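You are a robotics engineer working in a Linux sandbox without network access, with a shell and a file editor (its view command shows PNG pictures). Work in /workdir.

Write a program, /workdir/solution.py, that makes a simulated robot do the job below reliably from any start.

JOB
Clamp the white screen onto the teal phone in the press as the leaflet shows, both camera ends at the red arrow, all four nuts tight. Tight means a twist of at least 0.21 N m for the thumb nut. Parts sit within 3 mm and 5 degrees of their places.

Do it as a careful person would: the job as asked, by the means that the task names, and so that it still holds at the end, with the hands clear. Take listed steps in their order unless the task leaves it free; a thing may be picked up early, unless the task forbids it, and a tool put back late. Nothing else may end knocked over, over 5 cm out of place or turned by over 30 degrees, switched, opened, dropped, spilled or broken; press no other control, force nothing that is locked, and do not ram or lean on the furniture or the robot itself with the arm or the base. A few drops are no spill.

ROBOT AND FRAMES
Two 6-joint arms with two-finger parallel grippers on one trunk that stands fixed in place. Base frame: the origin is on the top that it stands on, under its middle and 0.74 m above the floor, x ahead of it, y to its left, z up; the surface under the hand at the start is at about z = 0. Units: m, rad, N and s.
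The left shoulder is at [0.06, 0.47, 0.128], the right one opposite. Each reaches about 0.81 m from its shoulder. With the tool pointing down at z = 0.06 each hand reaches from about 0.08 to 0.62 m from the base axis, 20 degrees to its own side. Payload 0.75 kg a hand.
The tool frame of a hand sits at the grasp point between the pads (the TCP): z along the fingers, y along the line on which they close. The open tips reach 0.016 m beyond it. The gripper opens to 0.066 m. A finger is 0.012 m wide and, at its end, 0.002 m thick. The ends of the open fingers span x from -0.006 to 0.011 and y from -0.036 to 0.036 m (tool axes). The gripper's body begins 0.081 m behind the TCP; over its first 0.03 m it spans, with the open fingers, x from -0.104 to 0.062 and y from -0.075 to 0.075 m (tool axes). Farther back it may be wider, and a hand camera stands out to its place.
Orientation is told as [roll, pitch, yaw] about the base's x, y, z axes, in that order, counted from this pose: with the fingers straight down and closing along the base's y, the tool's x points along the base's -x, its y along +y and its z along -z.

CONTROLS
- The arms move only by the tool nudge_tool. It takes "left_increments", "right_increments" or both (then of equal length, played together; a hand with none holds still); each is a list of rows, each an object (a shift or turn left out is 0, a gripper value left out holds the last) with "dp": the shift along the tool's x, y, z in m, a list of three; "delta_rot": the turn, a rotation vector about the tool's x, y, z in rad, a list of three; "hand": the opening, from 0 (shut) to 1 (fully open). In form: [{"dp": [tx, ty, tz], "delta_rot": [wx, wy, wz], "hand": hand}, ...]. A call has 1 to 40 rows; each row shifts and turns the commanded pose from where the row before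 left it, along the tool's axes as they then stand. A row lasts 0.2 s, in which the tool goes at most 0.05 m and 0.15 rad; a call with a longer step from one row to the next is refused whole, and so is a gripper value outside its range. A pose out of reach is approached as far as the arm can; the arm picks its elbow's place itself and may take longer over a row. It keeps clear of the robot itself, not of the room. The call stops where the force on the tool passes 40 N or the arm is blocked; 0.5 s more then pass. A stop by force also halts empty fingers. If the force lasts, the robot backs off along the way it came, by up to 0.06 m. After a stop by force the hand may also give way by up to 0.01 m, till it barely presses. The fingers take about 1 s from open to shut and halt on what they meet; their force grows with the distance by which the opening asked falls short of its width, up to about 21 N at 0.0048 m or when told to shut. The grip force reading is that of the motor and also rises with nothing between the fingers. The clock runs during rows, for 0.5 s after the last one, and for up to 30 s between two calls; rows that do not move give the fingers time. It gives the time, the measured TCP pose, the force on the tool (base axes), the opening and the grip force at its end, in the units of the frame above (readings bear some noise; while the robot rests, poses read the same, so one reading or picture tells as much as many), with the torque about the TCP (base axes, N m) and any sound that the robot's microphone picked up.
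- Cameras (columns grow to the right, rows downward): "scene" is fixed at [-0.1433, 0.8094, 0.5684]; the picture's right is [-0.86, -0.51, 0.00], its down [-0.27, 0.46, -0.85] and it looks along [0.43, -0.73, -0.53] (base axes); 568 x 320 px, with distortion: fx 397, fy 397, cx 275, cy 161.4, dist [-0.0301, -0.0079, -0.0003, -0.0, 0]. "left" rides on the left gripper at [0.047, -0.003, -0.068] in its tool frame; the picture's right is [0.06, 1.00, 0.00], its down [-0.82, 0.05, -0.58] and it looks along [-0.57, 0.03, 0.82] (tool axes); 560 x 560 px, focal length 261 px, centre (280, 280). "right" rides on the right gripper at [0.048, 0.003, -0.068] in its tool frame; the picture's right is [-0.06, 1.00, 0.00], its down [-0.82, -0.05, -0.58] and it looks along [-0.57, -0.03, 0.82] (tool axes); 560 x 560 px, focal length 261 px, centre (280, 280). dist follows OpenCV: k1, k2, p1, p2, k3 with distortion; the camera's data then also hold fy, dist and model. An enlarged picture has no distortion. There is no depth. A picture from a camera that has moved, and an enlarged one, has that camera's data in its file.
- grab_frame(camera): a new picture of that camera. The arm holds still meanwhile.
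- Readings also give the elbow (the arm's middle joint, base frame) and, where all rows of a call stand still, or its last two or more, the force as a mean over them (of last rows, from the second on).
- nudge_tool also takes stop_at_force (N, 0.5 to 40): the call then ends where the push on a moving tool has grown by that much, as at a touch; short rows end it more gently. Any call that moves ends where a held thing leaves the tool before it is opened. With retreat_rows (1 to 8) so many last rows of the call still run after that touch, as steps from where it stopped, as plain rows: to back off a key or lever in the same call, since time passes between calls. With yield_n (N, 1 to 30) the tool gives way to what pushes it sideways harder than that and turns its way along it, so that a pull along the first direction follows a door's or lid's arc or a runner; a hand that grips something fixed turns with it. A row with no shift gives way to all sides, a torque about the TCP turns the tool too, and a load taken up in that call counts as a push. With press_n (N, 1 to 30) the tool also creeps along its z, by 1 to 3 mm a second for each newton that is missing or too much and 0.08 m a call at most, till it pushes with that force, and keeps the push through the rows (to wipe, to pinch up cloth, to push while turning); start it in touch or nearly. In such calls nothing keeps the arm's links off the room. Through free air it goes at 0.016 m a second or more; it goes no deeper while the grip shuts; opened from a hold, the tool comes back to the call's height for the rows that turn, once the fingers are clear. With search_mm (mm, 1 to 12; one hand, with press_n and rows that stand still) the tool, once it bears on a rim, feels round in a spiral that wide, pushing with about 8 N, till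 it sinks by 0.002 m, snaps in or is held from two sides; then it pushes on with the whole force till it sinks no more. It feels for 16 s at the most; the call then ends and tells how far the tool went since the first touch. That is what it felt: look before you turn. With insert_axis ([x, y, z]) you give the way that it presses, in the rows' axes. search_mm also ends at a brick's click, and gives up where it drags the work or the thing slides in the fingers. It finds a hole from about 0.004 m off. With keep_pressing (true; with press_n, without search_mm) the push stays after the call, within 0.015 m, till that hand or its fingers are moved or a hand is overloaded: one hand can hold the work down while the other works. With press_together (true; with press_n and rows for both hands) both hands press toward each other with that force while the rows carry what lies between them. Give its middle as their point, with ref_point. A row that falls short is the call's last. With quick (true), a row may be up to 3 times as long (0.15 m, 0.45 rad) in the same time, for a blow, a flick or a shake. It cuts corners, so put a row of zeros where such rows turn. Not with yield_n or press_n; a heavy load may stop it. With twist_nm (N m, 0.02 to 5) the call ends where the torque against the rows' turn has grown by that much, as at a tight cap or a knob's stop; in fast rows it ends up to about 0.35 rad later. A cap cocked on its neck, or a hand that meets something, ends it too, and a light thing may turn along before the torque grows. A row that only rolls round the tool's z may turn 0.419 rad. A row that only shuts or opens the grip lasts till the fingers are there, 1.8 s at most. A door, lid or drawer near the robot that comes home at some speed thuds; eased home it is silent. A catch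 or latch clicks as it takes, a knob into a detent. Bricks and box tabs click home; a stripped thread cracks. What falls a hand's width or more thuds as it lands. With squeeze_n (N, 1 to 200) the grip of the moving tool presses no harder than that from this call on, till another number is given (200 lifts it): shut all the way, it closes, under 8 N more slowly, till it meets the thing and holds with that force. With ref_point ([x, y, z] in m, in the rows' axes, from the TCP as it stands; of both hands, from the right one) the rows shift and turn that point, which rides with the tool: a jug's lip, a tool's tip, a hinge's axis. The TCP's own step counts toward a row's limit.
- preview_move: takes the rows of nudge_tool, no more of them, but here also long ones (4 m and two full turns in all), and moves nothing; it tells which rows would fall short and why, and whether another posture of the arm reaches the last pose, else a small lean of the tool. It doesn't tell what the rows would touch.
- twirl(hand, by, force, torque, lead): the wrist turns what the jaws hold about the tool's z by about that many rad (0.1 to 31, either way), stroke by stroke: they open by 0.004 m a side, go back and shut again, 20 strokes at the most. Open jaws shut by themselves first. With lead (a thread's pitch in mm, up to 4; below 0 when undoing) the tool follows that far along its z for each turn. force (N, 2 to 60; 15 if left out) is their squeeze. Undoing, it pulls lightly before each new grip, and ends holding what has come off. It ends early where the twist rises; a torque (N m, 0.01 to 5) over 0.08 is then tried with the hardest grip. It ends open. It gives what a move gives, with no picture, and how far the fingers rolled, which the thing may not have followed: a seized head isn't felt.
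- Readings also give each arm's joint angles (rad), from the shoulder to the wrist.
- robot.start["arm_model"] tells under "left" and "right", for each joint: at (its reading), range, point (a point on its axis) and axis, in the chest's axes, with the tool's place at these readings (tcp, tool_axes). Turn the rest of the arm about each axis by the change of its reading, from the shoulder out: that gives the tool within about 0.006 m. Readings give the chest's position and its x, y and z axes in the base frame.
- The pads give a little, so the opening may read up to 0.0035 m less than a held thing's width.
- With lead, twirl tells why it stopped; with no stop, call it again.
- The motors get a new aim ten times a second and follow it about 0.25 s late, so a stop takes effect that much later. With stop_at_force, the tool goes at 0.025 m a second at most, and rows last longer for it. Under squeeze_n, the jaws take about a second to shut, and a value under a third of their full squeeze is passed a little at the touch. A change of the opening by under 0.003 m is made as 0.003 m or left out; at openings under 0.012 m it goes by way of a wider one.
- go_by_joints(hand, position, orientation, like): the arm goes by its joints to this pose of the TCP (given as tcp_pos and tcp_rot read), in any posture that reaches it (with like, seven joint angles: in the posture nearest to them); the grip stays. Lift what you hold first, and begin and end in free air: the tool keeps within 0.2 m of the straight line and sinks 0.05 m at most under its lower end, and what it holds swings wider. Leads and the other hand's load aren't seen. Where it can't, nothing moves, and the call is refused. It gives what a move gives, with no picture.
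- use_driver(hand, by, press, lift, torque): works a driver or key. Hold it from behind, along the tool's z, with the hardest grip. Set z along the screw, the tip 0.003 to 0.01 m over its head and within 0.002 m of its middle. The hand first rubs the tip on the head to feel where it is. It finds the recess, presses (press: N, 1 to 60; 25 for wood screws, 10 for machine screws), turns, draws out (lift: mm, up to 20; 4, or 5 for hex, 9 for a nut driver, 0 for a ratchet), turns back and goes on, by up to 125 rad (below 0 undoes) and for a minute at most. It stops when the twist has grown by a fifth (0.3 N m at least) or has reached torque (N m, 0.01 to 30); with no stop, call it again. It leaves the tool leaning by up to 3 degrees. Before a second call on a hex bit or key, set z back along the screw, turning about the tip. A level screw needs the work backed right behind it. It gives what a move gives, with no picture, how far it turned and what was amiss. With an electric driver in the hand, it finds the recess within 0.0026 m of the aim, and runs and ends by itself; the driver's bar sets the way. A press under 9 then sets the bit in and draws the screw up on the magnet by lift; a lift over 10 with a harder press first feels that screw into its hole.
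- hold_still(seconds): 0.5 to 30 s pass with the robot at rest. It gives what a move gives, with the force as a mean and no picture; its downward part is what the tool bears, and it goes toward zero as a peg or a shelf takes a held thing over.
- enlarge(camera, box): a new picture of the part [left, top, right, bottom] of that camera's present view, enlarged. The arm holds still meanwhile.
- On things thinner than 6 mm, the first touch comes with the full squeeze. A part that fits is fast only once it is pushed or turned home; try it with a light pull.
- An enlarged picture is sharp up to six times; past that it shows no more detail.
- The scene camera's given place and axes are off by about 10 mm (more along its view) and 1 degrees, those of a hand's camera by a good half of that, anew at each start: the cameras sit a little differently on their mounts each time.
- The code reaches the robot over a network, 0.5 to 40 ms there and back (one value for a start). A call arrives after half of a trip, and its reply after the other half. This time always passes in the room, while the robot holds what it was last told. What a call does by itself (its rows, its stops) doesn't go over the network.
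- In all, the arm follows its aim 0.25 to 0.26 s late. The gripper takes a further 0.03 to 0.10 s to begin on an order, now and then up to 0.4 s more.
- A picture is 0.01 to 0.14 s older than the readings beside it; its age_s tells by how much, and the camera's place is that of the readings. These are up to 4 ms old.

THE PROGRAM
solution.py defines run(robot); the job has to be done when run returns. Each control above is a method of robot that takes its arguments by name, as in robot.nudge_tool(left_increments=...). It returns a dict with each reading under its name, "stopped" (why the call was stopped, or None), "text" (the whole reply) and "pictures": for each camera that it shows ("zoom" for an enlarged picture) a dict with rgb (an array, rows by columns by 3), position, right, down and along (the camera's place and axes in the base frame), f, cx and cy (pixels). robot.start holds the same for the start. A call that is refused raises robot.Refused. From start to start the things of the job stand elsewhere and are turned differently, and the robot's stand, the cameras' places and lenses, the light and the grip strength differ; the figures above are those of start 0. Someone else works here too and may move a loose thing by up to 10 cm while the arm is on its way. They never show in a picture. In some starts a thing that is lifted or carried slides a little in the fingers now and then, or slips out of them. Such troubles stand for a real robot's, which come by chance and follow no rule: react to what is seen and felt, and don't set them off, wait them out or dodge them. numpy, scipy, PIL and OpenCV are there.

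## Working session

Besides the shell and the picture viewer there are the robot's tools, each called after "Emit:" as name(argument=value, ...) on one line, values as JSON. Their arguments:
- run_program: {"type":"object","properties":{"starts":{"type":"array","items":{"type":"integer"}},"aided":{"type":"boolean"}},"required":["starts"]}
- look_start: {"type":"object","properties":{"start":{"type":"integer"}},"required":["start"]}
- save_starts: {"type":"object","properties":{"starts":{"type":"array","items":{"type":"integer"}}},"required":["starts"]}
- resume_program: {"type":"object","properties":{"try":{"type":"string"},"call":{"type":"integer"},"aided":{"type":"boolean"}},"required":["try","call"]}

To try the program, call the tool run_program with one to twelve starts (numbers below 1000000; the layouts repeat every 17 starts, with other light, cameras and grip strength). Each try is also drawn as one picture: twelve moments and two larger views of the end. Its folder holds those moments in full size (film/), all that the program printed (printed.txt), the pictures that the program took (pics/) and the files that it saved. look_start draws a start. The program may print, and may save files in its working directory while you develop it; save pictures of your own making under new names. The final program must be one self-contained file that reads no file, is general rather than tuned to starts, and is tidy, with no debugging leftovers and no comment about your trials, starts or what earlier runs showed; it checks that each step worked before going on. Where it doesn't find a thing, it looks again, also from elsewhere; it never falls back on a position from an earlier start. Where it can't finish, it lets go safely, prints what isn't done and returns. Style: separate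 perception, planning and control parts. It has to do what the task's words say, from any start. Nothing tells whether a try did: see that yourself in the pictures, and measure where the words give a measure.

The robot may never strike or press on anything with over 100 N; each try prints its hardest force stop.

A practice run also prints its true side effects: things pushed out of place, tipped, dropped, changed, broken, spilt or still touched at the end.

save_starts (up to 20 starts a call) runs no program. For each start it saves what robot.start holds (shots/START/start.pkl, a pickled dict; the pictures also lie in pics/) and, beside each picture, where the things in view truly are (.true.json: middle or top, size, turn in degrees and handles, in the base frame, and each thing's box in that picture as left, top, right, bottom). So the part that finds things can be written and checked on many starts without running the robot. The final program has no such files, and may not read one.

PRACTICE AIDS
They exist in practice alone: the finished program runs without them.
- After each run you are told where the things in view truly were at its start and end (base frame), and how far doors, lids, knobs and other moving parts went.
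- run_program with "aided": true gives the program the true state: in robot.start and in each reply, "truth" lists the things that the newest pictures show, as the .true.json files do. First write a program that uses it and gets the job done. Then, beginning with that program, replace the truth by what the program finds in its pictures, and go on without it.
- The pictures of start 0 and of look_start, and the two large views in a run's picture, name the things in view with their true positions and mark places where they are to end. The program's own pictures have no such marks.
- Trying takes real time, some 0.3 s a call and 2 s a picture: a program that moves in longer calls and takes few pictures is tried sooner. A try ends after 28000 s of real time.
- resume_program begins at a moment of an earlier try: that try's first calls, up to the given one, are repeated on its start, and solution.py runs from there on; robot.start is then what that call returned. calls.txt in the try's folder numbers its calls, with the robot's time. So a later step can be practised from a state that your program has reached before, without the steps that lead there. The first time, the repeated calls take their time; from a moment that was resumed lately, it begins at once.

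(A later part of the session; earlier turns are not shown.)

```bash
cd /workdir && cat src/d_world.py
```

```text
@dataclass(eq=False)
class Part:
    """A thing of the job: loose at `place`, fitted at `seat` in the press's frame, or in the
    fingers at `hold` in the tool's frame."""
    kind: Kind
    place: np.ndarray
    seat: np.ndarray = None
    hold: np.ndarray = None

    def fallen(self):
        """Whether it leans, or lies on something else than such things do at first."""
        return tilt_of(self.place) > 0.05 or abs(self.place[2, 3] - self.kind.rest) > 4

    def tipped(self):
        return tilt_of(self.place) > TURN / 8


class World:
    """What the robot believes about the press and the parts, kept up from pictures."""

    def __init__(self, calibration):
        self.calibration = calibration
        self.table_colours = {}
        self.fixtures = {STAND: np.eye(4)}
        self.parts = []
        self.has_press = False

    def prepare(self, view):
        return view.prepare(self.table_colours[view.side], self.calibration.mount(view.side))

    def carried(self):
        return next((part for part in self.parts if part.hold is not None), None)

    def loose(self, kind):
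        return [part for part in self.parts
                if part.seat is None and part.hold is None and part.kind is kind]

    def fitted(self, kind=None):
        return [part for part in self.parts if part.seat is not None and kind in (None, part.kind)]

    def free_seats(self, kind):
        return [seat for seat in seats_of(kind)
                if all(norm((part.seat - seat)[:2, 3]) > 20 for part in self.fitted(kind))]

    def missing(self, kind):
        return len(self.free_seats(kind)) > len(self.loose(kind))

    def place_of(self, part):
        return part.place if part.seat is None else self.calibration.press() @ part.seat

    def things(self, without=()):
        """The kind and pose of everything that stands on the table."""
        things = [*self.fixtures.items(), *((part.kind, self.place_of(part)) for part in self.parts
                                            if part.hold is None and part not in without)]
        if self.has_press and BASE not in without:
            things.append((BASE, self.calibration.press()))
        return things

    def room_at(self, points, without=()):
        """How far points are from the things on the table; negative inside one."""
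        return np.min([kind.shape.distance(transform(inv(place), points))
                       for kind, place in self.things(without)], axis=0)

    def matcher(self, view, shape, without=()):
        """A matcher that knows what is in the way."""
        into, part = inv(self.calibration.camera(view)), self.carried()
        screens = [(kind.shape, into @ place) for kind, place in self.things(without)]
        if part:
            screens.append((part.kind.shape, inv(self.calibration.mount(view.side)) @ part.hold))
        return Matcher(view, shape, screens)

    def candidates(self, views, kind, height, without=(), grounds=(TABLE, CYAN)):
        """Guesses at a kind over several views, best first, clear of what is known to be there."""
        things = [(other.shape, inv(place)) for other, place in self.things(without)]
        found = []
        for view in views:
            camera = self.calibration.camera(view)

            def allowed(points):
                return ~np.any([shape.hides(transform(into, camera[:3, 3]),
                                            transform(into, points), 2.0)
                                for shape, into in things], axis=0)
            found += [(score - norm(place[:3, 3] - camera[:3, 3]) / 2000, place, view)
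                      for score, place in guesses(view, camera, kind, height, allowed, grounds)]
        return [entry[1:] for entry in sorted(found, key=lambda entry: -entry[0])]

    def learn_mount(self, view):
        """Learns where a camera sits on its hand from how it sees the fingers."""
        def predict(state):
            return inv(self.calibration.mount(view.side, state))
        view.prepare(self.table_colours[view.side])
        expected, covariance, _ = self.calibration.expect(view.side, predict)
        sighting = Matcher(view, fingers_shape(view.gap)).locate(expected, covariance)
        if sighting is not None and sighting.good():
            self.calibration.learn(predict, sighting, spread(0.1, 0.1, 0.002, 0.002))

    def _press_from(self, view):
        return lambda state: inv(self.calibration.camera(view, state)) @ self.calibration.press(state)

    def sight_press(self, view):
        """The press's pose as this view has it, or None; the calibration learns from it."""
        predict = self._press_from(view)
        expected, covariance, jitter = self.calibration.expect(view.side, predict)
        shape = CLOSED_PRESS if self.fitted(PLATE) else BASE.shape
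        sighting = self.matcher(view, shape, [BASE]).locate(expected, 2 * covariance)
        if sighting is None or not sighting.good(0.1, 0.6):
            return None
        self.calibration.learn(predict, sighting, jitter)
        return self.calibration.camera(view) @ sighting.place

    def find_press(self, views):
        """Looks for the bare press anywhere in these views."""
        for place, view in self.candidates(views, BASE, 0)[:8]:
            camera = self.calibration.camera(view)
            _, covariance, _ = self.calibration.expect(
                view.side, lambda state: inv(self.calibration.camera(view, state)) @ place)
            matcher = self.matcher(view, BASE.shape)
            sighting = best_of(matcher.locate(inv(camera) @ place @ level_pose(0, 0, 0, turn),
                                              0.3 * covariance + spread(6, 3, 0.01, 0.06))
                               for turn in (0, np.pi))
            if sighting and sighting.good(0.4, 0.6):
                self.calibration.loosen_press(100, 0.5, camera @ sighting.place)
                predict = self._press_from(view)
                self.calibration.learn(predict, sighting,
                                       self.calibration.expect(view.side, predict)[2])
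                self.has_press = True
                return True
        return False

    def find_arrow(self, views):
        """Turns the press's frame so that -x is the end where these views show the red arrow."""
        votes = 0.0
        for view, end in itertools.product(views, (1, -1)):
            place = inv(self.calibration.camera(view)) @ self.calibration.press()
            spots = np.c_[ARROW * end, np.full(len(ARROW), BASE_TOP)]
            votes += end * view.look_up(0, place[None], spots, [2 + RED])[0].mean()
        if votes < 0:
            self.calibration.loosen_press(0, 0, self.calibration.press() @ level_pose(0, 0, 0, np.pi))
        return abs(votes) > 1.5

    def find_leaflet(self, views):
        """Looks for the leaflet's board, which faces the robot and has to be kept clear of."""
        self.fixtures.pop(LEAFLET, None)
        shape = LEAFLET.shape
        poses = np.array([level_pose(x, y, 0, yaw) for x in range(400, 760, 10)
                          for y in range(-280, 290, 16) for yaw in np.arange(-0.6, 0.61, 0.06)])
        intos = [inv(self.calibration.camera(view)) for view in views]
        scores = sum(view.look_up(2, into @ poses, shape.patches, [2 + shape.colours])[0].mean(1)
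                     for view, into in zip(views, intos))
        place, best = poses[scores.argmax()], 0.0
        for view in views:
            sighting = self.sight(view, LEAFLET, [place], spread(9, 3, 0.015, 0.04))
            if sighting and sighting.seen * sighting.support > best:
                best = sighting.seen * sighting.support
                self.fixtures[LEAFLET] = levelled(sighting.place, 0)

    def find_mat(self, views):
        """Looks for the mat under the phone's parts, where nothing else should be set down."""
        spots = grid(range(0, 700, 10), range(-640, 641, 10))
        votes = sum(view.look_up(0, inv(self.calibration.camera(view))[None],
                                 np.c_[spots, np.full(len(spots), 4)], [2 + CYAN])[0, 0] > 0.7
                    for view in views)
        spots = spots[votes > 1]
        if len(spots) > 100:
            spots = spots[norm(spots - np.median(spots, axis=0), axis=1) < 240]
            middle, (length, width), angle = cv2.minAreaRect(spots.astype(np.float32))
            yaw = np.radians(angle if length > width else angle + 90)
            self.fixtures[MAT] = level_pose(*middle, 0, yaw)

    def sight(self, view, kind, places, covariance, without=()):
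        """The best sighting of a thing near any of these poses, in the base frame, or None.

        The covariance is along the base frame's axes.
        """
        matcher, camera = self.matcher(view, kind.shape, without), self.calibration.camera(view)
        turns = [adjoint(pose(rotation=place[:3, :3].T)) for place in places]
        sighting = best_of(matcher.locate(inv(camera) @ place, turn @ covariance @ turn.T)
                           for place, turn in zip(places, turns))
        if sighting is None or not sighting.good(support=0.42):
            return None
        sighting.place = camera @ sighting.place
        return sighting

    def sight_loose(self, view, part):
        """A sighting of a loose part about where and how it is believed to lie, or None."""
        kind = part.kind
        covariance = spread(2, 1.5, 0.1, 0.15) if part.tipped() else spread(2, 1.5, 0.012, kind.spin(2))
        return self.sight(view, kind, lookalikes(kind, part.place), covariance, [part])

    def sight_fallen(self, view, part):
        """A sighting of a loose part near its place, however it lies there, or None."""
        kind, places = part.kind, lookalikes(part.kind, part.place)
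        if kind not in SMALL:
            return self.sight(view, kind, places, spread(8, 8, 0.15, 0.1), [part])
        places = [kind.set_at(kind.foot(part.place), rot_z(yaw) @ attitude) for attitude in attitudes(kind)
                  for yaw in np.arange(0, TURN if abs(attitude[2, 2]) < 0.5 else kind.period or 0.1, TURN / 12)]
        return self.sight(view, kind, places, spread(3, 3, 0.1, 0.2), [part])

    def examine(self, view, part):
        """Measures in a close view where and how a loose part lies; False if it is not there."""
        kind, sighting = part.kind, self.sight_loose(view, part)
        if (sighting is None or sighting.support < (0.85 if kind in SMALL else 0.75)
                or abs((sighting.place - part.place)[2, 3]) > 3):
            note("DOUBT", kind.name, show(sighting))
            sighting = best_of([sighting, self.sight_fallen(view, part)])
            note("FOUND", show(sighting), sighting and (kind.foot(sighting.place), sighting.place[2, :3]))
        if sighting is None or sighting.support < 0.6:
            return False
        part.place = settled(kind, nearest_turn(kind, sighting.place, part.place))
        return True

    def suspects(self, view, kind):
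        """Poses at which a view suggests a fallen thing, on the table or on anything else."""
        grounds, places = [label for label in range(HIDDEN) if label != kind.anchor[1]], []
        for height in range(0, 57, 7 if kind in SMALL else 14):
            for place, _ in self.candidates([view], kind, height, (), grounds)[:3 if kind in SMALL else 1]:
                under, over = self.room_at(place[:3, 3] + np.outer((-4, 4), (0, 0, 1)))
                if kind not in SMALL or over > 0 and (under < 0 or height == 0):
                    places.append(place)
        return places

    def adopt(self, part):
        """Takes in a part that has been found; True if it lies in a seat."""
        self.parts.append(part)
        for seat in self.free_seats(part.kind):
            goal = self.calibration.press() @ seat
            offset = inv(goal) @ nearest_turn(part.kind, part.place, goal)
            if norm(offset[:2, 3]) < 2.8 and abs(yaw_of(offset)) < 0.08 and not part.tipped():
                part.seat = raised(seat, offset[2, 3]) if part.kind is NUT else seat
        return part.seat is not None

    def sight_held(self, view):
        """Measures how the carried part sits in the fingers; False if it is not to be seen."""
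        part, mount = self.carried(), self.calibration.mount(view.side)
        kind, matcher = part.kind, Matcher(view, part.kind.shape)
        sighting = None
        for covariance in (spread(1.5, 1.5, 0.025, kind.spin(2)), spread(4, 5, 0.12, kind.spin(4))):
            sighting = best_of([sighting, matcher.locate(inv(mount) @ part.hold, covariance)])
            if sighting and sighting.support > 0.85:
                break
        if sighting is None or sighting.seen < 0.2 or sighting.support < 0.5:
            return False
        part.hold = mount @ sighting.place
        return True

    def sight_stud(self, view, seat):
        """The press's pose, shifted to agree with how this view shows the stud under a seat."""
        camera, press = self.calibration.camera(view), self.calibration.press()
        stud = press @ level_pose(*seat[:2, 3])
        sighting = self.matcher(view, STUD_END, [BASE]).locate(inv(camera) @ stud,
                                                              spread(1.2, 0.4, 0.001, 0.001))
        if sighting is None or not sighting.good(0.3, 0.6):
            return None
        top = (0, 0, STUD_TOP)
        return shifted(press, transform(camera @ sighting.place, top) - transform(stud, top))

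    def sight_nut(self, view, nut):
        """Measures the place of a nut on its stud, and its height and turn there; False if unseen."""
        camera, place = self.calibration.camera(view), self.place_of(nut)
        matcher = Matcher(view, NUT.shape)
        sighting = best_of(matcher.locate(inv(camera) @ place @ level_pose(0, 0, -0.5, turn),
                                          spread(1.8, 1.2, 0.012, 0.09)) for turn in (0, 0.17, 0.35))
        if sighting is None or sighting.seen < 0.3 or sighting.support < 0.5:
            return False
        nut.place = levelled(camera @ sighting.place)
        nut.seat = level_pose(*nut.seat[:2, 3], nut.place[2, 3],
                              yaw_of(inv(self.calibration.press()) @ nut.place))
        return True

    def in_plain_sight(self, view, part):
        into = inv(self.calibration.camera(view))
        return (norm((into @ part.place)[:3, 3]) < 330 and
                self.matcher(view, part.kind.shape, [part]).visible(into @ part.place)[2] > 0.9)

    def scan(self, views, kind):
        """Brings the loose things of a kind up to date from these views, but for fallen ones."""
        known, found = [part for part in self.loose(kind) if not part.fallen()], []
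        fallen = [part.place for part in self.loose(kind) if part.fallen()]
        for place, view in self.candidates(views, kind, kind.rest, known)[:30]:
            eye = self.calibration.camera(view)[:3, 3]
            sight_line = place[:3, 3] - eye
            if any(norm(np.cross(other[:3, 3] - eye, sight_line)) / norm(sight_line)
                   < kind.radius + 0.02 * norm(sight_line) for other in found):
                continue
            starts = lookalikes(kind, place)
            if kind is BLOCK:
                starts += lookalikes(kind, place @ level_pose(0, 0, 0, TURN / 8))
            starts += [part.place for part in known if overlaps(kind, part.place, place)]
            sighting = self.sight(view, kind, starts, spread(3, 2, 0.012, kind.spin(6, 0.25)), known)
            if sighting and sighting.seen > 0.5:
                place = levelled(sighting.place, kind.rest)
                if (not any(overlaps(kind, other, place) for other in found + fallen)
                        and self.room_at(transform(place, [kind.middle]), known) > 5):
                    found.append(place)
                if kind not in SMALL:
                    break
        for part in known:
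            same = [k for k, place in enumerate(found) if overlaps(kind, part.place, place)]
            plain = [view for view in views if self.in_plain_sight(view, part)]
            if same:
                part.place = nearest_turn(kind, found.pop(same[0]), part.place)
            elif found and kind not in SMALL or plain and not self.sight_loose(plain[0], part):
                self.parts.remove(part)
        self.parts += [Part(kind, place) for place in found]


def overlaps(kind, place, other):
    return norm((kind.foot(place) - kind.foot(other))[:2]) < min(kind.radius + 6, 40)


def settled(kind, place):
    """A pose made to rest on a level surface, unless it clearly leans."""
    rotation = at_rest(kind, place[:3, :3])
    if norm(rotation[2] - place[2, :3]) > (0.05 if kind not in SMALL else 0.1):
        return place
    return pose(transform(place, kind.middle) - rotation @ kind.middle, rotation)


def lookalikes(kind, place):
    """A pose, and those turns of it that differ only in detail."""
    count = {BLOCK: 4, PHONE: 2, SCREEN: 2}.get(kind, 1)
    return [place @ level_pose(0, 0, 0, k * TURN / count) for k in range(count)]


def nearest_turn(kind, place, like):
    """Of the poses in which a thing looks as at `place`, the one turned most like `like`."""
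    turn = wrap(yaw_of(inv(place) @ like))
    return place @ level_pose(0, 0, 0, turn - wrap(turn, kind.period) if kind.period else turn)
```

```bash
cd /workdir && cat src/e_planning.py
```

```text
# ======================================================================================
# Planning
# ======================================================================================

WIDE_OPEN, NUT_OPEN, STUD_OPEN = 66.0, 40.0, 30.0
EASY_REACH, DRAG_LIMITS = 562, (47, 0.38)
TRAVEL_HEIGHT = 72.0
TILTS = np.radians([0, 6, -6, 12, -12, 18, -18, 24, -24, 30, -30])
STEEPEST_TILTS = np.radians([43, -37])


@dataclass
class Grip:
    """How a kind is held.

    `spots` are the places between the pads with the way the hand faces, `tips` the height of
    the fingertips over the thing's bottom, `spare` how much wider than the thing the fingers
    open, and `entry` how far over its seat it first meets what guides it in. `pushes` are the
    places on its top where a fingertip can push it home. The `weight` is in newtons.
    """
    width: float
    spots: list
    tips: float
    spare: float
    squeeze: float
    entry: float
    pushes: np.ndarray
    weight: float = 0.0


def flat_grip(kind):
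    walls = BASE_TOP - POCKET_DEPTH + BLOCK_HEIGHT
    pushes = [(60, 0), (-60, 0), (0, 27), (0, -27)] if kind is BEZEL else grid((-42, 42), (-18, 18))
    return Grip(58, [(0, 0, 0), (0, 0, np.pi)], -5.0, 8, 12, walls - seats_of(kind)[0][2, 3],
                np.array(pushes))


GRIPS = {
    BLOCK: Grip(24, [(8, 0, 0), (8, 0, np.pi), (0, 8, np.pi / 2), (0, 8, -np.pi / 2)],
                11.0, 14, 200, POCKET_DEPTH, np.array([(9, 9), (9, -8), (-8, 9)])),
    SLEEVE: Grip(17.9, [(0, 0, k * TURN / 12) for k in range(12)], 10.0, 16, 200,
                 STUD_TOP - BASE_TOP, np.zeros((1, 2))),
    NUT: Grip(27, [(0, 0, (k + 0.5) * TURN / 12) for k in range(12)], 3.5, 14, 200,
              STUD_TOP - NUT_SEAT, np.zeros((1, 2))),
    PLATE: Grip(20.5, [(0, 0, 0), (0, 0, np.pi)], 16.0, 20, 200, STUD_TOP - PLATE_SEAT,
                grid((-62, 62), (-42, 42)), 6.0),
    **{kind: flat_grip(kind) for kind in FLATS},
}


def grasps(kind, tilt, ahead=PAD_CENTRE):
    """The tool's poses in a thing's frame that hold it with this tilt, `ahead` of the hand's axis."""
    grip = GRIPS[kind]
    contact = (ahead, 0, FINGER_TIP - min(kind.height - grip.tips, 14) / 2)
    for x, y, facing in grip.spots:
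        axes = tool_axes(facing, tilt)
        yield pose((*((x, y) - (axes @ contact)[:2]), grip.tips - tips_of(pose(rotation=axes))), axes)


def tipped_grasps(part, tilt):
    """The tool's poses in a tipped part's frame that hold it deep, across its axis and level."""
    kind, place = part.kind, part.place
    lying = abs(place[2, 2]) < 0.7
    facings = ([np.arctan2(place[1, 2], place[0, 2]) + turn for turn in (0, np.pi)] if lying else
               [yaw_of(place) + facing for _, _, facing in GRIPS[kind].spots])
    heart = transform(place, (0, 0, NUT_HEIGHT - 5) if kind is NUT else kind.middle)
    for facing in facings:
        axes = tool_axes(facing, tilt)
        tool = pose(heart - axes @ (PAD_CENTRE, 0, FINGER_TIP - (8.5 if kind is BLOCK else 4)), axes)
        yield inv(place) @ raised(tool, max(0, kind.bottom(place) + 2 - tips_of(tool)))


def tips_of(tool):
    """The height of the lowest fingertip's corner."""
    return transform(tool, finger_corners(0, 1))[:, 2].min()


def rise_over(kind, place):
    """How far over a pose a thing travels; the higher, the more its weight makes the arm sag."""
    return max(TRAVEL_HEIGHT + 2.5 * GRIPS[kind].weight - kind.bottom(place), 25)


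def footed(kind, place):
    """A pose, raised so that fingertips which reach below the thing just clear what it lies on."""
    return raised(place, max(0, 2 - GRIPS[kind].tips))


def turns_of(kind, place):
    """All poses in which a thing looks as it does at `place`."""
    count = round(TURN / kind.period) if kind.period else 12
    return [place @ level_pose(0, 0, 0, k * TURN / count) for k in range(count)]


def dragged(press, stud, way):
    """Where the press slides when one of its studs is drawn a short way over the table."""
    arm, friction_radius = press[:2, :2] @ stud[:2], 95.0
    turn = (arm[0] * way[1] - arm[1] * way[0]) / (friction_radius ** 2 + arm @ arm)
    shift = way - turn * np.array([-arm[1], arm[0]])
    return level_pose(*press[:2, 3] + shift, 0, yaw_of(press) + turn)


def box_points(x0, x1, half_y, z0, z1):
    return np.array(list(itertools.product(np.linspace(x0, x1, 4), np.linspace(-half_y, half_y, 5),
                                           np.linspace(z0, z1, 3))))


def finger_points():
    """Points all over the hull of one shut finger."""
    sections = finger_corners(0, 1).reshape(3, 4, 3)[:, [0, 1, 3, 2]]
    points = []
    for back in (0, 3, 6, 10, 14, 19, 24, 30, 38, 48, 60, 75):
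        share = np.interp(back, (0, 38, 75), (0, 1, 2))
        k = min(int(share), 1)
        ring = sections[k] + (share - k) * (sections[k + 1] - sections[k])
        for start, end in zip(ring, np.roll(ring, 1, 0)):
            points += list(np.linspace(start, end, int(norm(end - start) / 6) + 2)[:-1])
    return np.array(points)


FINGER_POINTS = finger_points()
BODY_POINTS = np.vstack([box_points(-35, 35, 75, -130, -81), box_points(-104, -30, 30, -111, -81),
                         box_points(-130, -30, 30, -165, -105), box_points(30, 62, 24, -111, -58),
                         box_points(-40, 40, 40, -230, -130)])
BODY_MARGIN = 8.0


@dataclass
class Transfer:
    """One arm takes a part with `grasp`, the tool's pose in the part, to the pose `goal`.

    With `seat` given, that is the goal in the press's frame; otherwise it lies on the table.
    """
    cost: float
    side: str
    part: Part
    grasp: np.ndarray
    goal: np.ndarray
    seat: np.ndarray = None


class Planner:
    """Chooses arms, grasps and ways that are within reach and clear of everything known."""

    def __init__(self, world):
        self.world, self.calibration = world, world.calibration
        self.failures = []

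    def clearance(self, tool, gap, without=(), carried=None):
        """The least distance of the hand, and of what it carries, from the things around."""
        finger = FINGER_POINTS + (0, gap / 2, 0)
        points = [finger, finger * (1, -1, 1), BODY_POINTS]
        margins = [np.zeros(2 * len(finger)), np.full(len(BODY_POINTS), BODY_MARGIN)]
        if carried:
            points.append(transform(carried.hold, carried.kind.outline))
            margins.append(np.zeros(len(carried.kind.outline)))
        points, margins = transform(tool, np.vstack(points)), np.concatenate(margins)
        least = 30.0
        for kind, place in self.world.things(without):
            local = transform(inv(place), points)
            near = (norm(local[:, :2], axis=1) < kind.radius + 30) & (local[:, 2] < kind.height + 30)
            if near.any():
                least = min(least, (kind.shape.distance(local[near]) - margins[near]).min())
        return least

    def strain(self, side, tool):
        """How awkward a pose is for an arm; infinite when it cannot be had."""
        q = self.calibration.joints(side, tool)
        if q is None or (q < Linkage.LOW + 0.1).any() or (q > Linkage.HIGH - 0.1).any():
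            return np.inf
        bend = q[2] - Linkage.ELBOW_BEND
        if bend < 0.25 or q[4] < 0.3:
            return np.inf
        return 14 * max(0, 0.9 - bend) ** 2 + 0.04 * q[5] ** 2 + max(0, abs(q[5]) - 2.5)

    def descent_cost(self, side, tool, rise, gap, without):
        """The cost of coming straight down to a pose from `rise` above it."""
        cost = max(self.strain(side, raised(tool, height)) for height in (0, rise))
        if cost == np.inf:
            return cost
        room = self.clearance(tool, gap, without)
        if room < 1.0 or self.clearance(raised(tool, rise), WIDE_OPEN, without) < 1.0:
            return np.inf
        body = transform(tool, BODY_POINTS)
        if body[:, 2].min() < BODY_MARGIN or tips_of(tool) < abs(tool[2, 1]) * gap / 2 - 2:
            return np.inf
        from_stand = STAND.shape.distance(body).min()
        repeats = sum(side == other and norm(to_twist(inv(tool) @ failed) * (1, 1, 1, 100, 100, 100)) < 15
                      for other, failed in self.failures)
        return cost + 0.25 * max(0, 4.5 - room) ** 2 + max(0, 35 - from_stand) ** 2 / 80 + 1.5 * repeats

    def push(self, point, without):
        """The arm and tool pose that best set the shut fingertips on a point, or None."""
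        options = []
        for side, tilt, k in itertools.product(SHOULDERS, TILTS[:7], range(8)):
            axes = tool_axes(k * TURN / 8, tilt)
            tool = pose(point - axes @ (PAD_CENTRE, 0, FINGER_TIP), axes)
            options.append((self.descent_cost(side, tool, 45, 0, without) + 10 * tilt ** 2, side, tool))
        cost, side, tool = min(options, key=lambda option: option[0])
        return (side, tool) if cost < np.inf else None

    def transfer(self, parts, goals, tilts=TILTS):
        """The best way to bring any of these parts to any of these poses, or None."""
        kind = parts[0].kind
        grip, best, known = GRIPS[kind], None, {}

        def cost_at(side, place, grasp, gap, without):
            tool = footed(kind, place) @ grasp
            key = side, (tool.round(2) + 0.0).tobytes()
            if key not in known:
                known[key] = self.descent_cost(side, tool, rise_over(kind, place), gap, without)
            return known[key] * (1 + grip.weight / 4)

        for tilt in tilts:
            leaning = 6 * tilt ** 2
            if best and best.cost < leaning:
                break
            for side, grasp in itertools.product(SHOULDERS, grasps(kind, tilt, 1.2 if kind is NUT else PAD_CENTRE)):
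                take, part = min(((cost_at(side, p.place, grasp, grip.width + grip.spare, [p]), p)
                                  for p in parts), key=lambda entry: entry[0])
                if take == np.inf:
                    continue
                for goal in (turn for goal in goals for turn in turns_of(kind, goal)):
                    cost = leaning + take + cost_at(side, goal, grasp, grip.width + 6, [part])
                    if cost < (best.cost if best else np.inf):
                        best = Transfer(cost, side, part, grasp, goal)
        return best

    def fitting(self, parts, seats):
        """The next transfer toward a seat, or None; what has fallen may be in the way and goes first."""
        for part in parts:
            if part.fallen():
                plan = self.righting(part) if part.tipped() else self.seating([part], seats)
                if plan:
                    return plan
        parts = [part for part in parts if not part.fallen()]
        return self.seating(parts, seats) if parts else None

    def seating(self, parts, seats):
        """A transfer straight to a seat, or to a handier place on the table; or None."""
        press = self.calibration.press()
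        goals = [press @ seat for seat in seats]
        tilts = TILTS[:1] if parts[0].kind is NUT else TILTS
        direct = self.transfer(parts, goals, tilts)
        if direct is None or direct.cost > 1.6:
            by_table = next(filter(None, (self.hand_over(part, goals, tilts) for part in
                                          sorted(parts, key=lambda part: abs(part.place[1, 3])))), None)
            if by_table and (direct is None or by_table.cost + 1.5 < direct.cost):
                return by_table
        if direct:
            direct.seat = inv(press) @ direct.goal
        return direct

    def righting(self, part):
        """A transfer that turns a tipped part a quarter toward upright, by taking it with the hand
        tilted one way and setting it down tilted the other; or else one to where that can be done."""
        kind, grip, options = part.kind, GRIPS[part.kind], []
        for tilts in ([STEEPEST_TILTS, STEEPEST_TILTS[::-1]], [(tilt, tilt) for tilt in TILTS[:7]]):
            for side, (first, last) in itertools.product(SHOULDERS, tilts):
                spots = [self.free_spots(part, (x, y * SHOULDERS[side][1]), 45)[:1]
                         for x, y in ((200, 0.1), (260, 0.4), (320, 0.7))]
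                for grasp in tipped_grasps(part, first):
                    turned = tool_axes(0, last) @ grasp[:3, :3].T
                    take = self.descent_cost(side, part.place @ grasp, rise_over(kind, part.place),
                                             grip.width + grip.spare, [part])
                    if take == np.inf or first != last and turned[2, 2] < part.place[2, 2] + 0.6:
                        continue
                    for spot, k in itertools.product(np.vstack(spots), range(6)):
                        goal = kind.set_at(np.r_[spot, 0], rot_z(k * TURN / 6) @ turned)
                        cost = self.descent_cost(side, goal @ grasp, rise_over(kind, goal), grip.width + 7, [part])
                        options.append(Transfer(take + cost + abs(first), side, part, grasp, goal))
            best = min(options, key=lambda option: option.cost, default=None)
            if best and best.cost < 4:
                break
        return best if best and best.cost < np.inf else None

    def turning(self, side, place):
        """The tool's pose on a nut with the last joint at zero, and the range in which that joint
        can turn there; None if this arm cannot work the nut."""
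        tool = levelled(place) @ next(grasps(NUT, 0, 0))
        q = self.calibration.joints(side, tool)
        if q is None:
            return None
        tool = tool @ level_pose(0, 0, 0, -q[5])
        if self.strain(side, raised(tool, rise_over(NUT, place))) == np.inf:
            return None
        angles = np.linspace(-2.62, 2.62, 21)
        free = [self.clearance(tool @ level_pose(0, 0, 0, angle), NUT_OPEN, [BASE, *self.world.parts]) > 2
                for angle in angles]
        runs = [list(run) for clear, run in itertools.groupby(range(21), free.__getitem__) if clear]
        longest = max(runs, key=len, default=[])
        return (tool, angles[longest[0]], angles[longest[-1]]) if len(longest) > 6 else None

    def turner(self, place):
        """The arm that works a nut at this pose best, or None."""
        able = [side for side in SHOULDERS if self.turning(side, place)]
        return min(able, key=lambda side: norm(place[:2, 3] - SHOULDERS[side][:2]), default=None)

    def stretch(self, press):
        """How far the arms have to reach for the farthest stud of the press at this pose."""
        studs = transform(press, np.c_[STUD * CORNERS, np.zeros(4)])
        return np.min([norm((studs - self.calibration.shoulder(side))[:, :2], axis=1)
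                       for side in SHOULDERS], axis=0).max()

    def room_round_press(self, press):
        """How far the press at this pose would be from the other things."""
        return min(BASE.shape.distance(transform(inv(press) @ place, kind.outline) * (1, 1, 0)).min()
                   for kind, place in self.world.things([BASE]))

    def stud_grasp(self, places, stud):
        """The arm and the grasp in the press's frame that hold a stud at these poses, or None.

        It is best drawn by the face of a pad, and across the arm rather than along it.
        """
        options = []
        for side, tilt, k in itertools.product(SHOULDERS, TILTS[::2] * -1, range(12)):
            axes = tool_axes(k * TURN / 12, tilt)
            grasp = pose(stud - axes @ (PAD_CENTRE, 0, FINGER_TIP - 7), axes)
            cost = sum(self.descent_cost(side, place @ grasp, 45, STUD_OPEN, [BASE]) for place in places)
            first, last = places[0] @ grasp, places[-1] @ grasp
            way, outward = (last - first)[:3, 3], (first[:3, 3] - SHOULDERS[side]) / 450
            cost += (abs(way @ first[:3, 0]) + abs(way @ outward) * norm(outward) ** 3) / norm(way)
            options.append((cost + 6 * tilt ** 2, side, grasp))
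        cost, side, grasp = min(options, key=lambda option: option[0])
        return (side, grasp) if cost < 12 else None

    def drag(self, home):
        """How to drag the bare press by a stud so that all its studs come within easy reach.

        Returns the arm, its grasp and the poses that the press passes through, or None if
        nothing is to be gained. The press stays within `DRAG_LIMITS` of `home`.
        """
        press, options = self.calibration.press(), []
        for corner, way in itertools.product(CORNERS, circle(4, 48)):
            stud, places = np.r_[STUD * corner, BASE_TOP + 14], [press]
            for _ in range(20):
                places = [*places, dragged(places[-1], stud, way)]
                away = inv(home) @ places[-1]
                if norm(away[:2, 3]) > DRAG_LIMITS[0] or abs(yaw_of(away)) > DRAG_LIMITS[1]:
                    break
                cost = max(self.stretch(places[-1]), EASY_REACH - 16) + 0.3 * len(places)
                options.append((cost, stud, places))
        needed = min(15, self.room_round_press(press) - 2)
        for cost, stud, places in sorted(options, key=lambda option: option[0]):
            if cost > self.stretch(press) - 2:
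                break
            if all(self.room_round_press(place) > needed for place in places[::-3]):
                choice = self.stud_grasp((press, places[-1]), stud)
                if choice:
                    return *choice, places
        return None

    def free_spots(self, part, near, room=22):
        """Places on the table with this much room all round a part, nearest first."""
        spots = grid(range(120, 500, 20), range(-420, 421, 20))
        spots = spots[np.argsort(norm(spots - near, axis=1))]
        points = np.c_[spots, np.ones(len(spots))]
        rooms = np.min([kind.shape.distance(transform(inv(raised(place, -kind.bottom(place))), points))
                        for kind, place in self.world.things([part])], axis=0)
        return spots[rooms > part.kind.radius + room]

    def resting_place(self, side, part, tool):
        """Where an arm can set down the part that it holds: where it lay before, or in a free place."""
        kind = part.kind
        rotation = at_rest(kind, (tool @ part.hold)[:3, :3])
        spots = self.free_spots(part, 0.7 * tool[:2, 3] + 0.3 * np.array(SHOULDERS[side][:2]))
        goals = [kind.set_at(np.r_[spot, 0], rotation) for spot in spots[:60:3]]
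        if not part.fallen():
            goals.insert(0, levelled(part.place, kind.rest))
        for goal in goals:
            if self.descent_cost(side, footed(kind, goal) @ inv(part.hold), rise_over(kind, goal),
                                 GRIPS[kind].width + 7, ()) < 3:
                return goal
        return None

    def hand_over(self, part, goals, tilts):
        """A transfer to a spot on the table from which an arm reaches a goal well."""
        yaws, best = np.arange(4) * TURN / 8 if part.kind not in (NUT, SLEEVE) else (0,), None
        for near in ((200, 0), (200, -70), (200, 70), (300, -260), (300, 260)):
            for spot, yaw in itertools.product(self.free_spots(part, near)[:1], yaws):
                first = self.transfer([part], [level_pose(*spot, 0, yaw)])
                if first is None or best and first.cost > best.cost:
                    continue
                before, part.place = part.place, first.goal
                second = self.transfer([part], goals, tilts)
                part.place = before
                if second and (best is None or first.cost + second.cost < best.cost):
                    first.cost += second.cost
                    best = first
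            if best and best.cost < 0.6:
                break
        return best

    def route(self, side, start, end, gap):
        """Joint angles along a clear way from one posture to another, or None."""
        linkage = self.calibration.linkages[side]

        def leg(a, b):
            heights = [linkage.forward(q)[2, 3] for q in (a, b)]
            travel = max(abs(b - a).max() / 0.09, abs(b - a)[0] / 0.06, 1)
            path = []
            for share in np.linspace(0, 1, int(np.ceil(travel)) + 1)[1:]:
                q = a + share * (b - a)
                tool = linkage.forward(q)
                sag = np.interp(share, (0, 1), heights) - tool[2, 3]
                level = linkage.inverse(raised(tool, sag)) if sag > 0 else None
                path.append(q if level is None else level)
            return path

        def lifted(q, height):
            tool = linkage.forward(q)
            inward = np.r_[linkage.shoulder[:2] - tool[:2, 3], 0] / 600
            for pull in range(0, 200, 20):
                higher = linkage.inverse(shifted(raised(tool, height), pull * inward))
                if higher is not None and higher[2] > 0.55:
                    return higher
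            return q

        def room(q):
            return self.clearance(self.calibration.tool(side, q), gap, (), self.world.carried())

        needed = min(8.0, room(start) - 1, room(end) - 1)
        turn = np.clip((start[0] + end[0]) / 2, -1, 1)
        inner = linkage.inverse(pose(linkage.shoulder + rot_z(turn) @ (260, 0, 90), tool_axes(turn)))
        for stops in ([], *([lifted(start, h), lifted(end, h)] for h in (35, 90)),
                      [lifted(start, 50), inner, lifted(end, 50)]):
            stops = [start, *stops, end]
            path = [q for a, b in zip(stops, stops[1:]) for q in leg(a, b)]
            if all(room(q) >= needed for q in path):
                return path
        return None

    def viewpoint(self, side, target, distance, swing=0.0, tilt=0.0):
        """Joint angles at which the camera sees a point below its fingertips, or None.

        The hand faces away from its shoulder, but for `swing`.
        """
        away = np.subtract(target, SHOULDERS[side])
        eye = self.calibration.mount(side)[:3, 3]
        for more, ahead in itertools.product((0, 0.2, 0.4), (0.22, 0.4)):
            axes = tool_axes(np.arctan2(away[1], away[0]) + swing, tilt + more)
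            tool = pose(target - axes @ (eye + distance * np.array([-np.sin(ahead), 0, np.cos(ahead)])),
                        axes)
            if self.strain(side, tool) < np.inf and self.clearance(tool, WIDE_OPEN) > 15:
                return self.calibration.joints(side, tool)
        return None

    def outlook(self, side, bearing, radius, height, tilt):
        """Joint angles with the tool at a bearing toward the other arm, in degrees like `tilt`."""
        turn = np.radians(bearing if side == "right" else -bearing)
        spot = (*SHOULDERS[side][:2], height) + rot_z(turn) @ (radius, 0, 0)
        return self.calibration.linkages[side].inverse(pose(spot, tool_axes(turn, np.radians(tilt))))
```

```bash
cd /workdir && cat src/f_control.py dev/hooks.py; cat dev/ck.py; ls tmp | head -100
```

```text
# ======================================================================================
# Control
# ======================================================================================

def tool_reading(reply, side):
    turn = Rotation.from_euler("xyz", reply[side + "_tcp_rot"]).as_matrix()
    return pose(1000 * np.array(reply[side + "_tcp_pos"]), turn @ FINGERS_DOWN)


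def camera_reading(picture):
    left, _, right = np.linalg.svd(np.c_[picture["right"], picture["down"], picture["along"]])
    return pose(1000 * np.array(picture["position"]), left @ right)


class Stopped(Trouble):
    """A move ended early."""


class Arm:
    """Moves one arm to true poses in spite of the friction in its soft joints.

    A joint comes to rest short of its aim by its friction band, so each is aimed that much
    beyond its goal, and higher by what it gives under the `load`. The robot takes only steps from
    its last aim, which it does not report; `aim` is the estimate of that, with the variance
    `doubt` for each joint.
    """

    BANDS = np.array([0.003, 0.007, 0.008, 0.003, 0.004, 0.005])
    BANDS_PER_TORQUE = np.array([0.0015, 0, 0, 0])
    GIVE_PER_TORQUE = np.array([0.0042, 0.006, 0.015, 0.015])

    def __init__(self, robot, side, calibration):
        self.robot, self.side, self.calibration = robot, side, calibration
        self.linkage = calibration.linkages[side]
        self.reply = self.q = self.gap = self.aim = self.doubt = None
        self.load = 0.0
        self.read(robot.start)
        self.take_aim_as_reached()

    def read(self, reply):
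        self.reply = reply
        self.q = self.linkage.inverse(tool_reading(reply, self.side))
        self.gap = 1000 * reply[self.side + "_finger_gap"]

    def take_aim_as_reached(self):
        self.aim, self.doubt = self.linkage.forward(self.q), np.full(6, 0.01 ** 2)

    def tool(self):
        return self.calibration.tool(self.side, self.q)

    def lead(self):
        return self.linkage.inverse(self.aim) - self.q

    def joints(self, tool):
        q = self.calibration.joints(self.side, tool)
        if q is None:
            raise Trouble(f"a pose is out of the {self.side} arm's reach")
        return q

    def send(self, rows, **options):
        for first in range(0, len(rows), 40):
            self.read(self.robot.nudge_tool(**{self.side + "_increments": rows[first:first + 40]},
                                            **options))
            if self.reply["stopped"] or "out of reach" in self.reply["text"]:
                self.take_aim_as_reached()
                raise Stopped(self.reply["stopped"] or "the arm fell short")

    def rows_to(self, q):
        """The rows that take the aim straight to these joint angles."""
        aim = self.linkage.forward(q)
        shift, turn = aim[:3, 3] - self.aim[:3, 3], to_twist(inv(self.aim) @ aim)[3:]
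        count = int(np.ceil(max(norm(shift) / 48, norm(turn) / 0.145, 1)))
        axes = [self.aim[:3, :3] @ cv2.Rodrigues(turn * k / count)[0] for k in range(count)]
        self.aim = aim
        return [{"dp": (shift @ axis / count / 1000).tolist(), "delta_rot": (turn / count).tolist()}
                for axis in axes]

    def friction(self, q):
        """The middle and the half width of the range of leads in which each joint stays put."""
        loaded = self.linkage.gravity_torques(q, (0, 0, 0, self.load))
        total = loaded + self.linkage.gravity_torques(q)
        return (np.r_[0, -self.GIVE_PER_TORQUE * loaded, 0],
                self.BANDS + np.r_[0, self.BANDS_PER_TORQUE * abs(total), 0])

    def lead_for(self, path):
        """The lead that brings the joints to the last of these angles, and which of them move."""
        middle, bands = self.friction(path[-1])
        ways = path[-1] - np.array([*path[::-1], self.q])
        heading = np.array([way[np.argmax(abs(way) > 2 * band) or -1]
                            for way, band in zip(ways.T, bands)])
        moving = abs(heading) > 0.001
        return np.where(moving, middle + bands * np.sign(heading),
                        self.lead().clip(middle - bands, middle + bands)), moving

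    def follow(self, path, gap=None, touching=False, **options):
        """Passes through these joint angles and comes to rest at the last.

        In free air the slack is taken up first, so that all joints set off together.
        """
        start, (lead, moving) = self.q, self.lead_for(path)
        leads = [self.lead_for(path[:k + 1])[0] for k in range(len(path))]
        aims = list(np.add(path, leads))
        if not touching and abs(leads[0] - self.lead()).max() > 0.012:
            aims.insert(0, start + leads[0])
        rows = [row for q in aims for row in self.rows_to(q)] + [{}]
        if gap is not None:
            rows[0]["hand"] = gap / WIDE_OPEN
        self.send(rows, **options)
        if not touching:
            middle, bands = self.friction(self.q)
            slid = moving & (abs(self.q - start) > 0.004)
            self.doubt += (0.00015 * norm((path[-1] - start) * (10, 20, 20, 10, 10, 10)) + 0.001) ** 2
            gain = np.where(slid, self.doubt / (self.doubt + (0.0012 + 0.2 * bands) ** 2), 0)
            likely = self.lead() - gain * (self.lead() - lead)
            self.aim = self.linkage.forward(self.q + likely.clip(middle - 1.8 * bands, middle + 1.8 * bands))
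            self.doubt *= 1 - gain

    def glide(self, tool, step=12.0, **options):
        """Goes straight to a pose, by about `step` for each row."""
        start = self.tool()
        shift, turn = (tool - start)[:3, 3], to_twist(inv(start) @ tool)[3:]
        count = int(np.ceil(max(norm(shift) / step, norm(turn) / 0.1, 1)))
        self.follow([self.joints(shifted(start @ from_twist(np.r_[0, 0, 0, share * turn]), share * shift))
                     for share in np.linspace(0, 1, count + 1)[1:]], **options)

    def approach(self, tool, tolerance):
        """Comes down to a pose from above, anew while it ends farther off to a side than that."""
        for attempt in range(4):
            if attempt or norm((self.tool() - tool)[:3, 3] / (4, 4, 14)) > 1:
                self.glide(raised(tool, 8))
            self.glide(tool, 4.0)
            if norm((self.tool() - tool)[:2, 3]) < tolerance * (1 + attempt / 5):
                return

    def haul(self, tools):
        """Takes the hand through these poses against a load, aiming farther ahead while it lags."""
        ahead = np.zeros(3)
        for tool in (*tools, *[tools[-1]] * 12):
            self.follow([self.joints(shifted(tool, ahead))], touching=True)
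            lag = (tool - self.tool())[:3, 3]
            if tool is tools[-1] and norm(lag[:2]) < 2:
                return
            ahead += lag * min(0.5, 4 / norm(lag))

    def roll(self, angle, pitch=0.0, **options):
        """Turns the last joint alone, and follows a thread of this pitch along its axis."""
        angle = np.clip(self.q[5] + angle, -2.95, 2.95) - self.q[5]
        count, sink = int(abs(angle) / 0.4) + 1, pitch * angle / TURN
        self.aim = self.aim @ level_pose(0, 0, sink, angle)
        row = {"dp": [0, 0, sink / count / 1000], "delta_rot": [0, 0, angle / count]}
        self.send([row] * count + [{}], **options)

    def twist(self):
        """The torque with which the last joint turns the hand on, in N m."""
        return -tool_reading(self.reply, self.side)[:3, 2] @ self.reply[self.side + "_ft_torque"]

    def lift(self, height, step=12.0, **options):
        """Goes straight up by that much, or as far as the arm reaches."""
        for share in (1, 0.8, 0.6, 0.4):
            tool = raised(self.tool(), share * height)
            q = self.calibration.joints(self.side, tool)
            if q is not None and q[2] > Linkage.ELBOW_BEND + 0.2:
                return self.glide(tool, step, **options)
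        raise Trouble(f"the {self.side} arm cannot lift its hand")

    def feel_in(self, width, force):
        """Feels in a spiral for the opening under what the hand holds; True if it sank in."""
        down = (self.tool()[:3, :3].T @ (0, 0, -1)).tolist()
        try:
            self.send([{}] * 3, press_n=force, search_mm=width, insert_axis=down)
        except Stopped as stop:
            return "sank" in str(stop)
        self.take_aim_as_reached()
        return False

    def relax(self):
        """Takes the strain out of the joints, so that the hand stops leaning on what it holds."""
        self.send(self.rows_to(self.q) + [{}])

    def set_gap(self, gap, **options):
        self.send([{"hand": float(np.clip(gap / WIDE_OPEN, 0, 1))}, {}], **options)

    def picture(self, box=None):
        """A view from the hand's camera at rest, enlarged to a box of pixels if one is given."""
        self.send([{}])
        if box is None:
            picture = self.robot.grab_frame(camera=self.side)["pictures"][self.side]
        else:
            picture = self.robot.enlarge(camera=self.side, box=box)["pictures"]["zoom"]
        return View(picture, self.side, self.q, self.gap)


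# ---- development hooks ----
import time, pickle, io, os, sys, traceback, base64, zlib
np.set_printoptions(precision=2, suppress=True, linewidth=200)
_LOG = []
_STATE = {"calls": 0, "time": 0.0, "out": None}


def note(*args):
    print("[%d %.0fs]" % (_STATE["calls"], _STATE["time"]), *[round(float(a), 2) if isinstance(a, float) else a for a in args], file=_STATE["out"] or sys.stdout, flush=True)


def show(s):
    return 'None' if s is None else 'sup %.2f col %.2f seen %.2f' % (s.support, s.colour, s.seen)


def error(a, b):
    return np.r_[(a - b)[:3, 3], np.degrees(Rotation.from_matrix(a[:3, :3] @ b[:3, :3].T).as_rotvec())]


class _Pickler(pickle.Pickler):
    def persistent_id(self, obj):
        if isinstance(obj, Kind):
            return obj.name
        if isinstance(obj, _Recorder):
            return "robot"
        if isinstance(obj, type) and obj in (Job, Arm, World, Planner, Calibration, Linkage, Part, Transfer):
            return "class " + obj.__name__
        if isinstance(obj, np.ndarray) and obj.ndim == 3 and obj.dtype == np.uint8:
            return "rgb %d" % obj.shape[0]


def dump_job(job):
    f = io.BytesIO()
    _Pickler(f, 2).dump(job)
    return f.getvalue()


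def load_job(data, robot):
    class U(pickle.Unpickler):
        def persistent_load(self, name):
            if name == "robot":
                return robot
            if name.startswith("class "):
                return globals()[name[6:]]
            if name.startswith("rgb "):
                return np.zeros((int(name[4:]),) * 2 + (3,), np.uint8)
            return [k for k in list(globals().values()) if isinstance(k, Kind) and k.name == name][0]
    job = U(io.BytesIO(data)).load()
    job.world.fixtures = dict(job.world.fixtures)
    return job


def checkpoint(job):
    if _STATE["out"]:
        open("ck_%d.pkl" % _STATE["calls"], "wb").write(dump_job(job))
    note("checkpoint")


def _slim(r):
    r = dict(r)
    r["pictures"] = {k: {**p, "rgb": cv2.imencode(".png", p["rgb"])[1].tobytes()} for k, p in (r.get("pictures") or {}).items()}
    return r


class _Recorder:
    def __init__(self, robot):
        self._robot, self.start, self.Refused = robot, robot.start, robot.Refused
        self._file = open("log.pkl", "wb")
        pickle.dump(("start", {}, _slim(robot.start)), self._file)

    def __getattr__(self, name):
        def call(**kw):
            _STATE["calls"] += 1
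            r = getattr(self._robot, name)(**kw)
            _STATE["time"] = r.get("time", _STATE["time"])
            if r.get("truth"):
                _STATE["truth"] = r["truth"]
            pickle.dump((name, kw, _slim(r)), self._file)
            self._file.flush()
            odd = [l for l in r["text"].split("\n") if any(w in l for w in ("sound", "reach", "left the")) and "stopped in" not in l]
            if odd or r["stopped"]:
                note("ODD", name, r["stopped"], odd)
            return r
        return call


_RESUME = None


def _main(job):
    job.work()


def run(robot):
    _STATE["out"] = open("out.txt", "w")
    robot = _Recorder(robot)
    began = time.time()
    try:
        if _RESUME:
            _STATE["calls"] = _RESUME[0]
            job = load_job(zlib.decompress(base64.b64decode(_RESUME[1])), robot)
        else:
            job = Job(robot)
        _main(job)
    except Exception:
        note(traceback.format_exc())
        print(traceback.format_exc().strip().split("\n")[-1])
    note("end; real %.0f s, cpu %.0f s" % (time.time() - began, time.process_time()))


def truth(name, near=None):
    T = [t for t in _STATE.get("truth", []) if name in t["name"]]
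    if near is not None:
        T.sort(key=lambda t: norm(np.array(t["centre"]) * 1e3 - near))
    return [(np.array(t["centre"]) * 1e3, t["yaw"], t["tilt"], t["foot_top_z"]) for t in T[:1]]


def brief(r):
    return [l for l in r["text"].split("\n") if not l.startswith(("left", "right_tcp", "right_joint", "right_elbow", "right_wrist", "right_f", "right_g", "chest", "time"))]
Arm.load = 0.0
exec(open('/workdir/dev/rl.py').read())
exec(open('/workdir/dev/hooks.py').read())
def job_at(run,n): return load_job(open(f'/workdir/runs/{run}/ck_{n}.pkl','rb').read(),None)
import re
_logs={}
def offset(run):
    m=re.findall(r'_RESUME = \((\d+)',open(f'/workdir/runs/{run}/solution.py').read());return int(m[0]) if m else 0
def entry(run,call):
    if run not in _logs: _logs.clear();_logs[run]=load(run),offset(run)
    log,off=_logs[run];return log[min(call-off,len(log)-1)]
def view_at(run,call,world=None):
    while entry(run,call)[0] not in('grab_frame','enlarge'): call-=1
    n,kw,r=entry(run,call);a=kw['camera'];k=call
    while a+'_tcp_pos' not in entry(run,k)[2]: k-=1
    p=entry(run,k)[2];v=View(pic(r),a,LK[a].inverse(rdt(p,a)),p[a+'_finger_gap']*1e3)
    return world.prepare(v) if world else v
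def job_before(run,call):
    ns=sorted(int(re.findall(r'ck_(\d+)',f)[0]) for f in glob.glob(f'/workdir/runs/{run}/ck_*.pkl'))
    return job_at(run,max([n for n in ns if n<=call] or ns[:1]))
a.png
a1.py
a10.py
a11.py
a12.py
a13.py
a2.py
a3.py
a4.py
a5.py
a6.py
a7.py
a8.py
a9.py
b.png
b1.py
b2.py
b3.py
b4.py
b5.py
c1.py
c2.py
c3.py
d1.py
d2.py
d3.py
d4.py
d5.py
d6.py
dr.py
e1.py
e2.py
e3.py
e4.py
e5.py
fits.pkl
fr.py
h1.py
h2.py
h3.py
lay.py
m.py
m1.py
mem.py
mon.txt
mont.py
n9.py
o.sh
p.py
p1.py
p2.py
p3.py
p4.py
pl.py
plates.pkl
plot.py
poses.pkl
res.py
s1a.txt
s1b.txt
scene0.png
scene1.png
st1.py
t.py
t1.py
tr.py
v.py
verdict.py
w1.py
```

```bash
cd /workdir && ls runs | tail -30; grep -c "press False" runs/0{27,28,29,30}*/out.txt; grep -c "\] press" runs/0{29,30}*/out.txt; cat tmp/o.sh tmp/st1.py tmp/pl.py
```

```text
023_start11
023_start12
023_start13
023_start16
023_start2
023_start3
023_start4
023_start6
023_start8
023_start9
024_start16
025_start16
026_start16
027_start0
027_start12
027_start13
027_start16
027_start4
028_start12
029_start1
029_start2
029_start6
029_start7
029_start8
030_start10
030_start11
030_start13
030_start14
030_start15
030_start16
runs/027_start0/out.txt:0
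runs/027_start12/out.txt:0
runs/027_start13/out.txt:4
runs/027_start16/out.txt:0
runs/027_start4/out.txt:1
runs/028_start12/out.txt:0
runs/029_start1/out.txt:2
runs/029_start2/out.txt:2
runs/029_start6/out.txt:1
runs/029_start7/out.txt:0
runs/029_start8/out.txt:1
runs/030_start10/out.txt:0
runs/030_start11/out.txt:0
runs/030_start13/out.txt:3
runs/030_start14/out.txt:2
runs/030_start15/out.txt:1
runs/030_start16/out.txt:0
runs/029_start1/out.txt:33
runs/029_start2/out.txt:31
runs/029_start6/out.txt:31
runs/029_start7/out.txt:7
runs/029_start8/out.txt:32
runs/030_start10/out.txt:24
runs/030_start11/out.txt:31
runs/030_start13/out.txt:33
runs/030_start14/out.txt:32
runs/030_start15/out.txt:31
runs/030_start16/out.txt:34
#!/bin/bash
# o.sh RUN first last [grep]
grep -v "ODD nudge_tool None" /workdir/runs/$1/out.txt | awk -F'[][ ]' -v a=$2 -v b=$3 '$2>=a && $2<=b' | grep -E "${4:-.}" | sed 's/array//g;s/  */ /g;s/(the readings.*//;s/; the commanded.*//' | cut -c1-140
exec(open('/workdir/dev/ck.py').read())
import sys
for run in sys.argv[1:]:
    for line in open(f'runs/{run}/out.txt'):
        m=re.match(r'\[(\d+) \d+s\] take (.*) at \[(.*?)\]',line)
        if not m: continue
        c=int(m[1]);at=np.array(m[3].split(),float)
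        job=job_before(run,c);w=job.world
        ps=[p for p in w.parts if p.kind.name==m[2] and p.seat is None]
        p=min(ps,key=lambda p:norm(p.place[:3,3]-at),default=None)
        if p is None or norm((p.place[:3,3]-at)[:2])>12: print(run,c,m[2],'moved');continue
        v=view_at(run,c,w)
        s=w.sight(v,p.kind,lookalikes(p.kind,level_pose(*at,yaw_of(p.place))),spread(2,1.5,0.012,p.kind.spin(2)),[p])
        print(run,c,m[2].replace(' ','_'),show(s),s and 'z %.1f tilt %.3f f %.0f'%(s.place[2,3]-p.kind.rest,tilt_of(s.place),v.focal),flush=True)
exec(open('/workdir/dev/ck.py').read())
import time
run=sys.argv[1]
for f in sorted(int(re.findall(r'ck_(\d+)',f)[0]) for f in glob.glob(f'/workdir/runs/{run}/ck_*.pkl')):
    job=job_at(run,f);w=job.world
    kind=next((k for k in (BLOCK,*FLATS,SLEEVE,PLATE,NUT) if w.free_seats(k)),None)
    if not kind or not w.loose(kind): continue
    t=time.time();p=job.planner.fitting(w.loose(kind),w.free_seats(kind))
    if p:
        b=[job.calibration.joints(p.side,raised(x@p.grasp,rise_over(kind,x)))[2]-.196 for x in (p.part.place,p.goal)]
        print(f,kind.name,p.side,'cost %.2f tilt %.0f'%(p.cost,np.degrees(np.pi-tilt_of(p.grasp))),'seat' if p.seat is not None else 'table',p.goal[:2,3],'bend',np.array(b),'%.1fs'%(time.time()-t))
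    else: print(f,kind.name,None)
```

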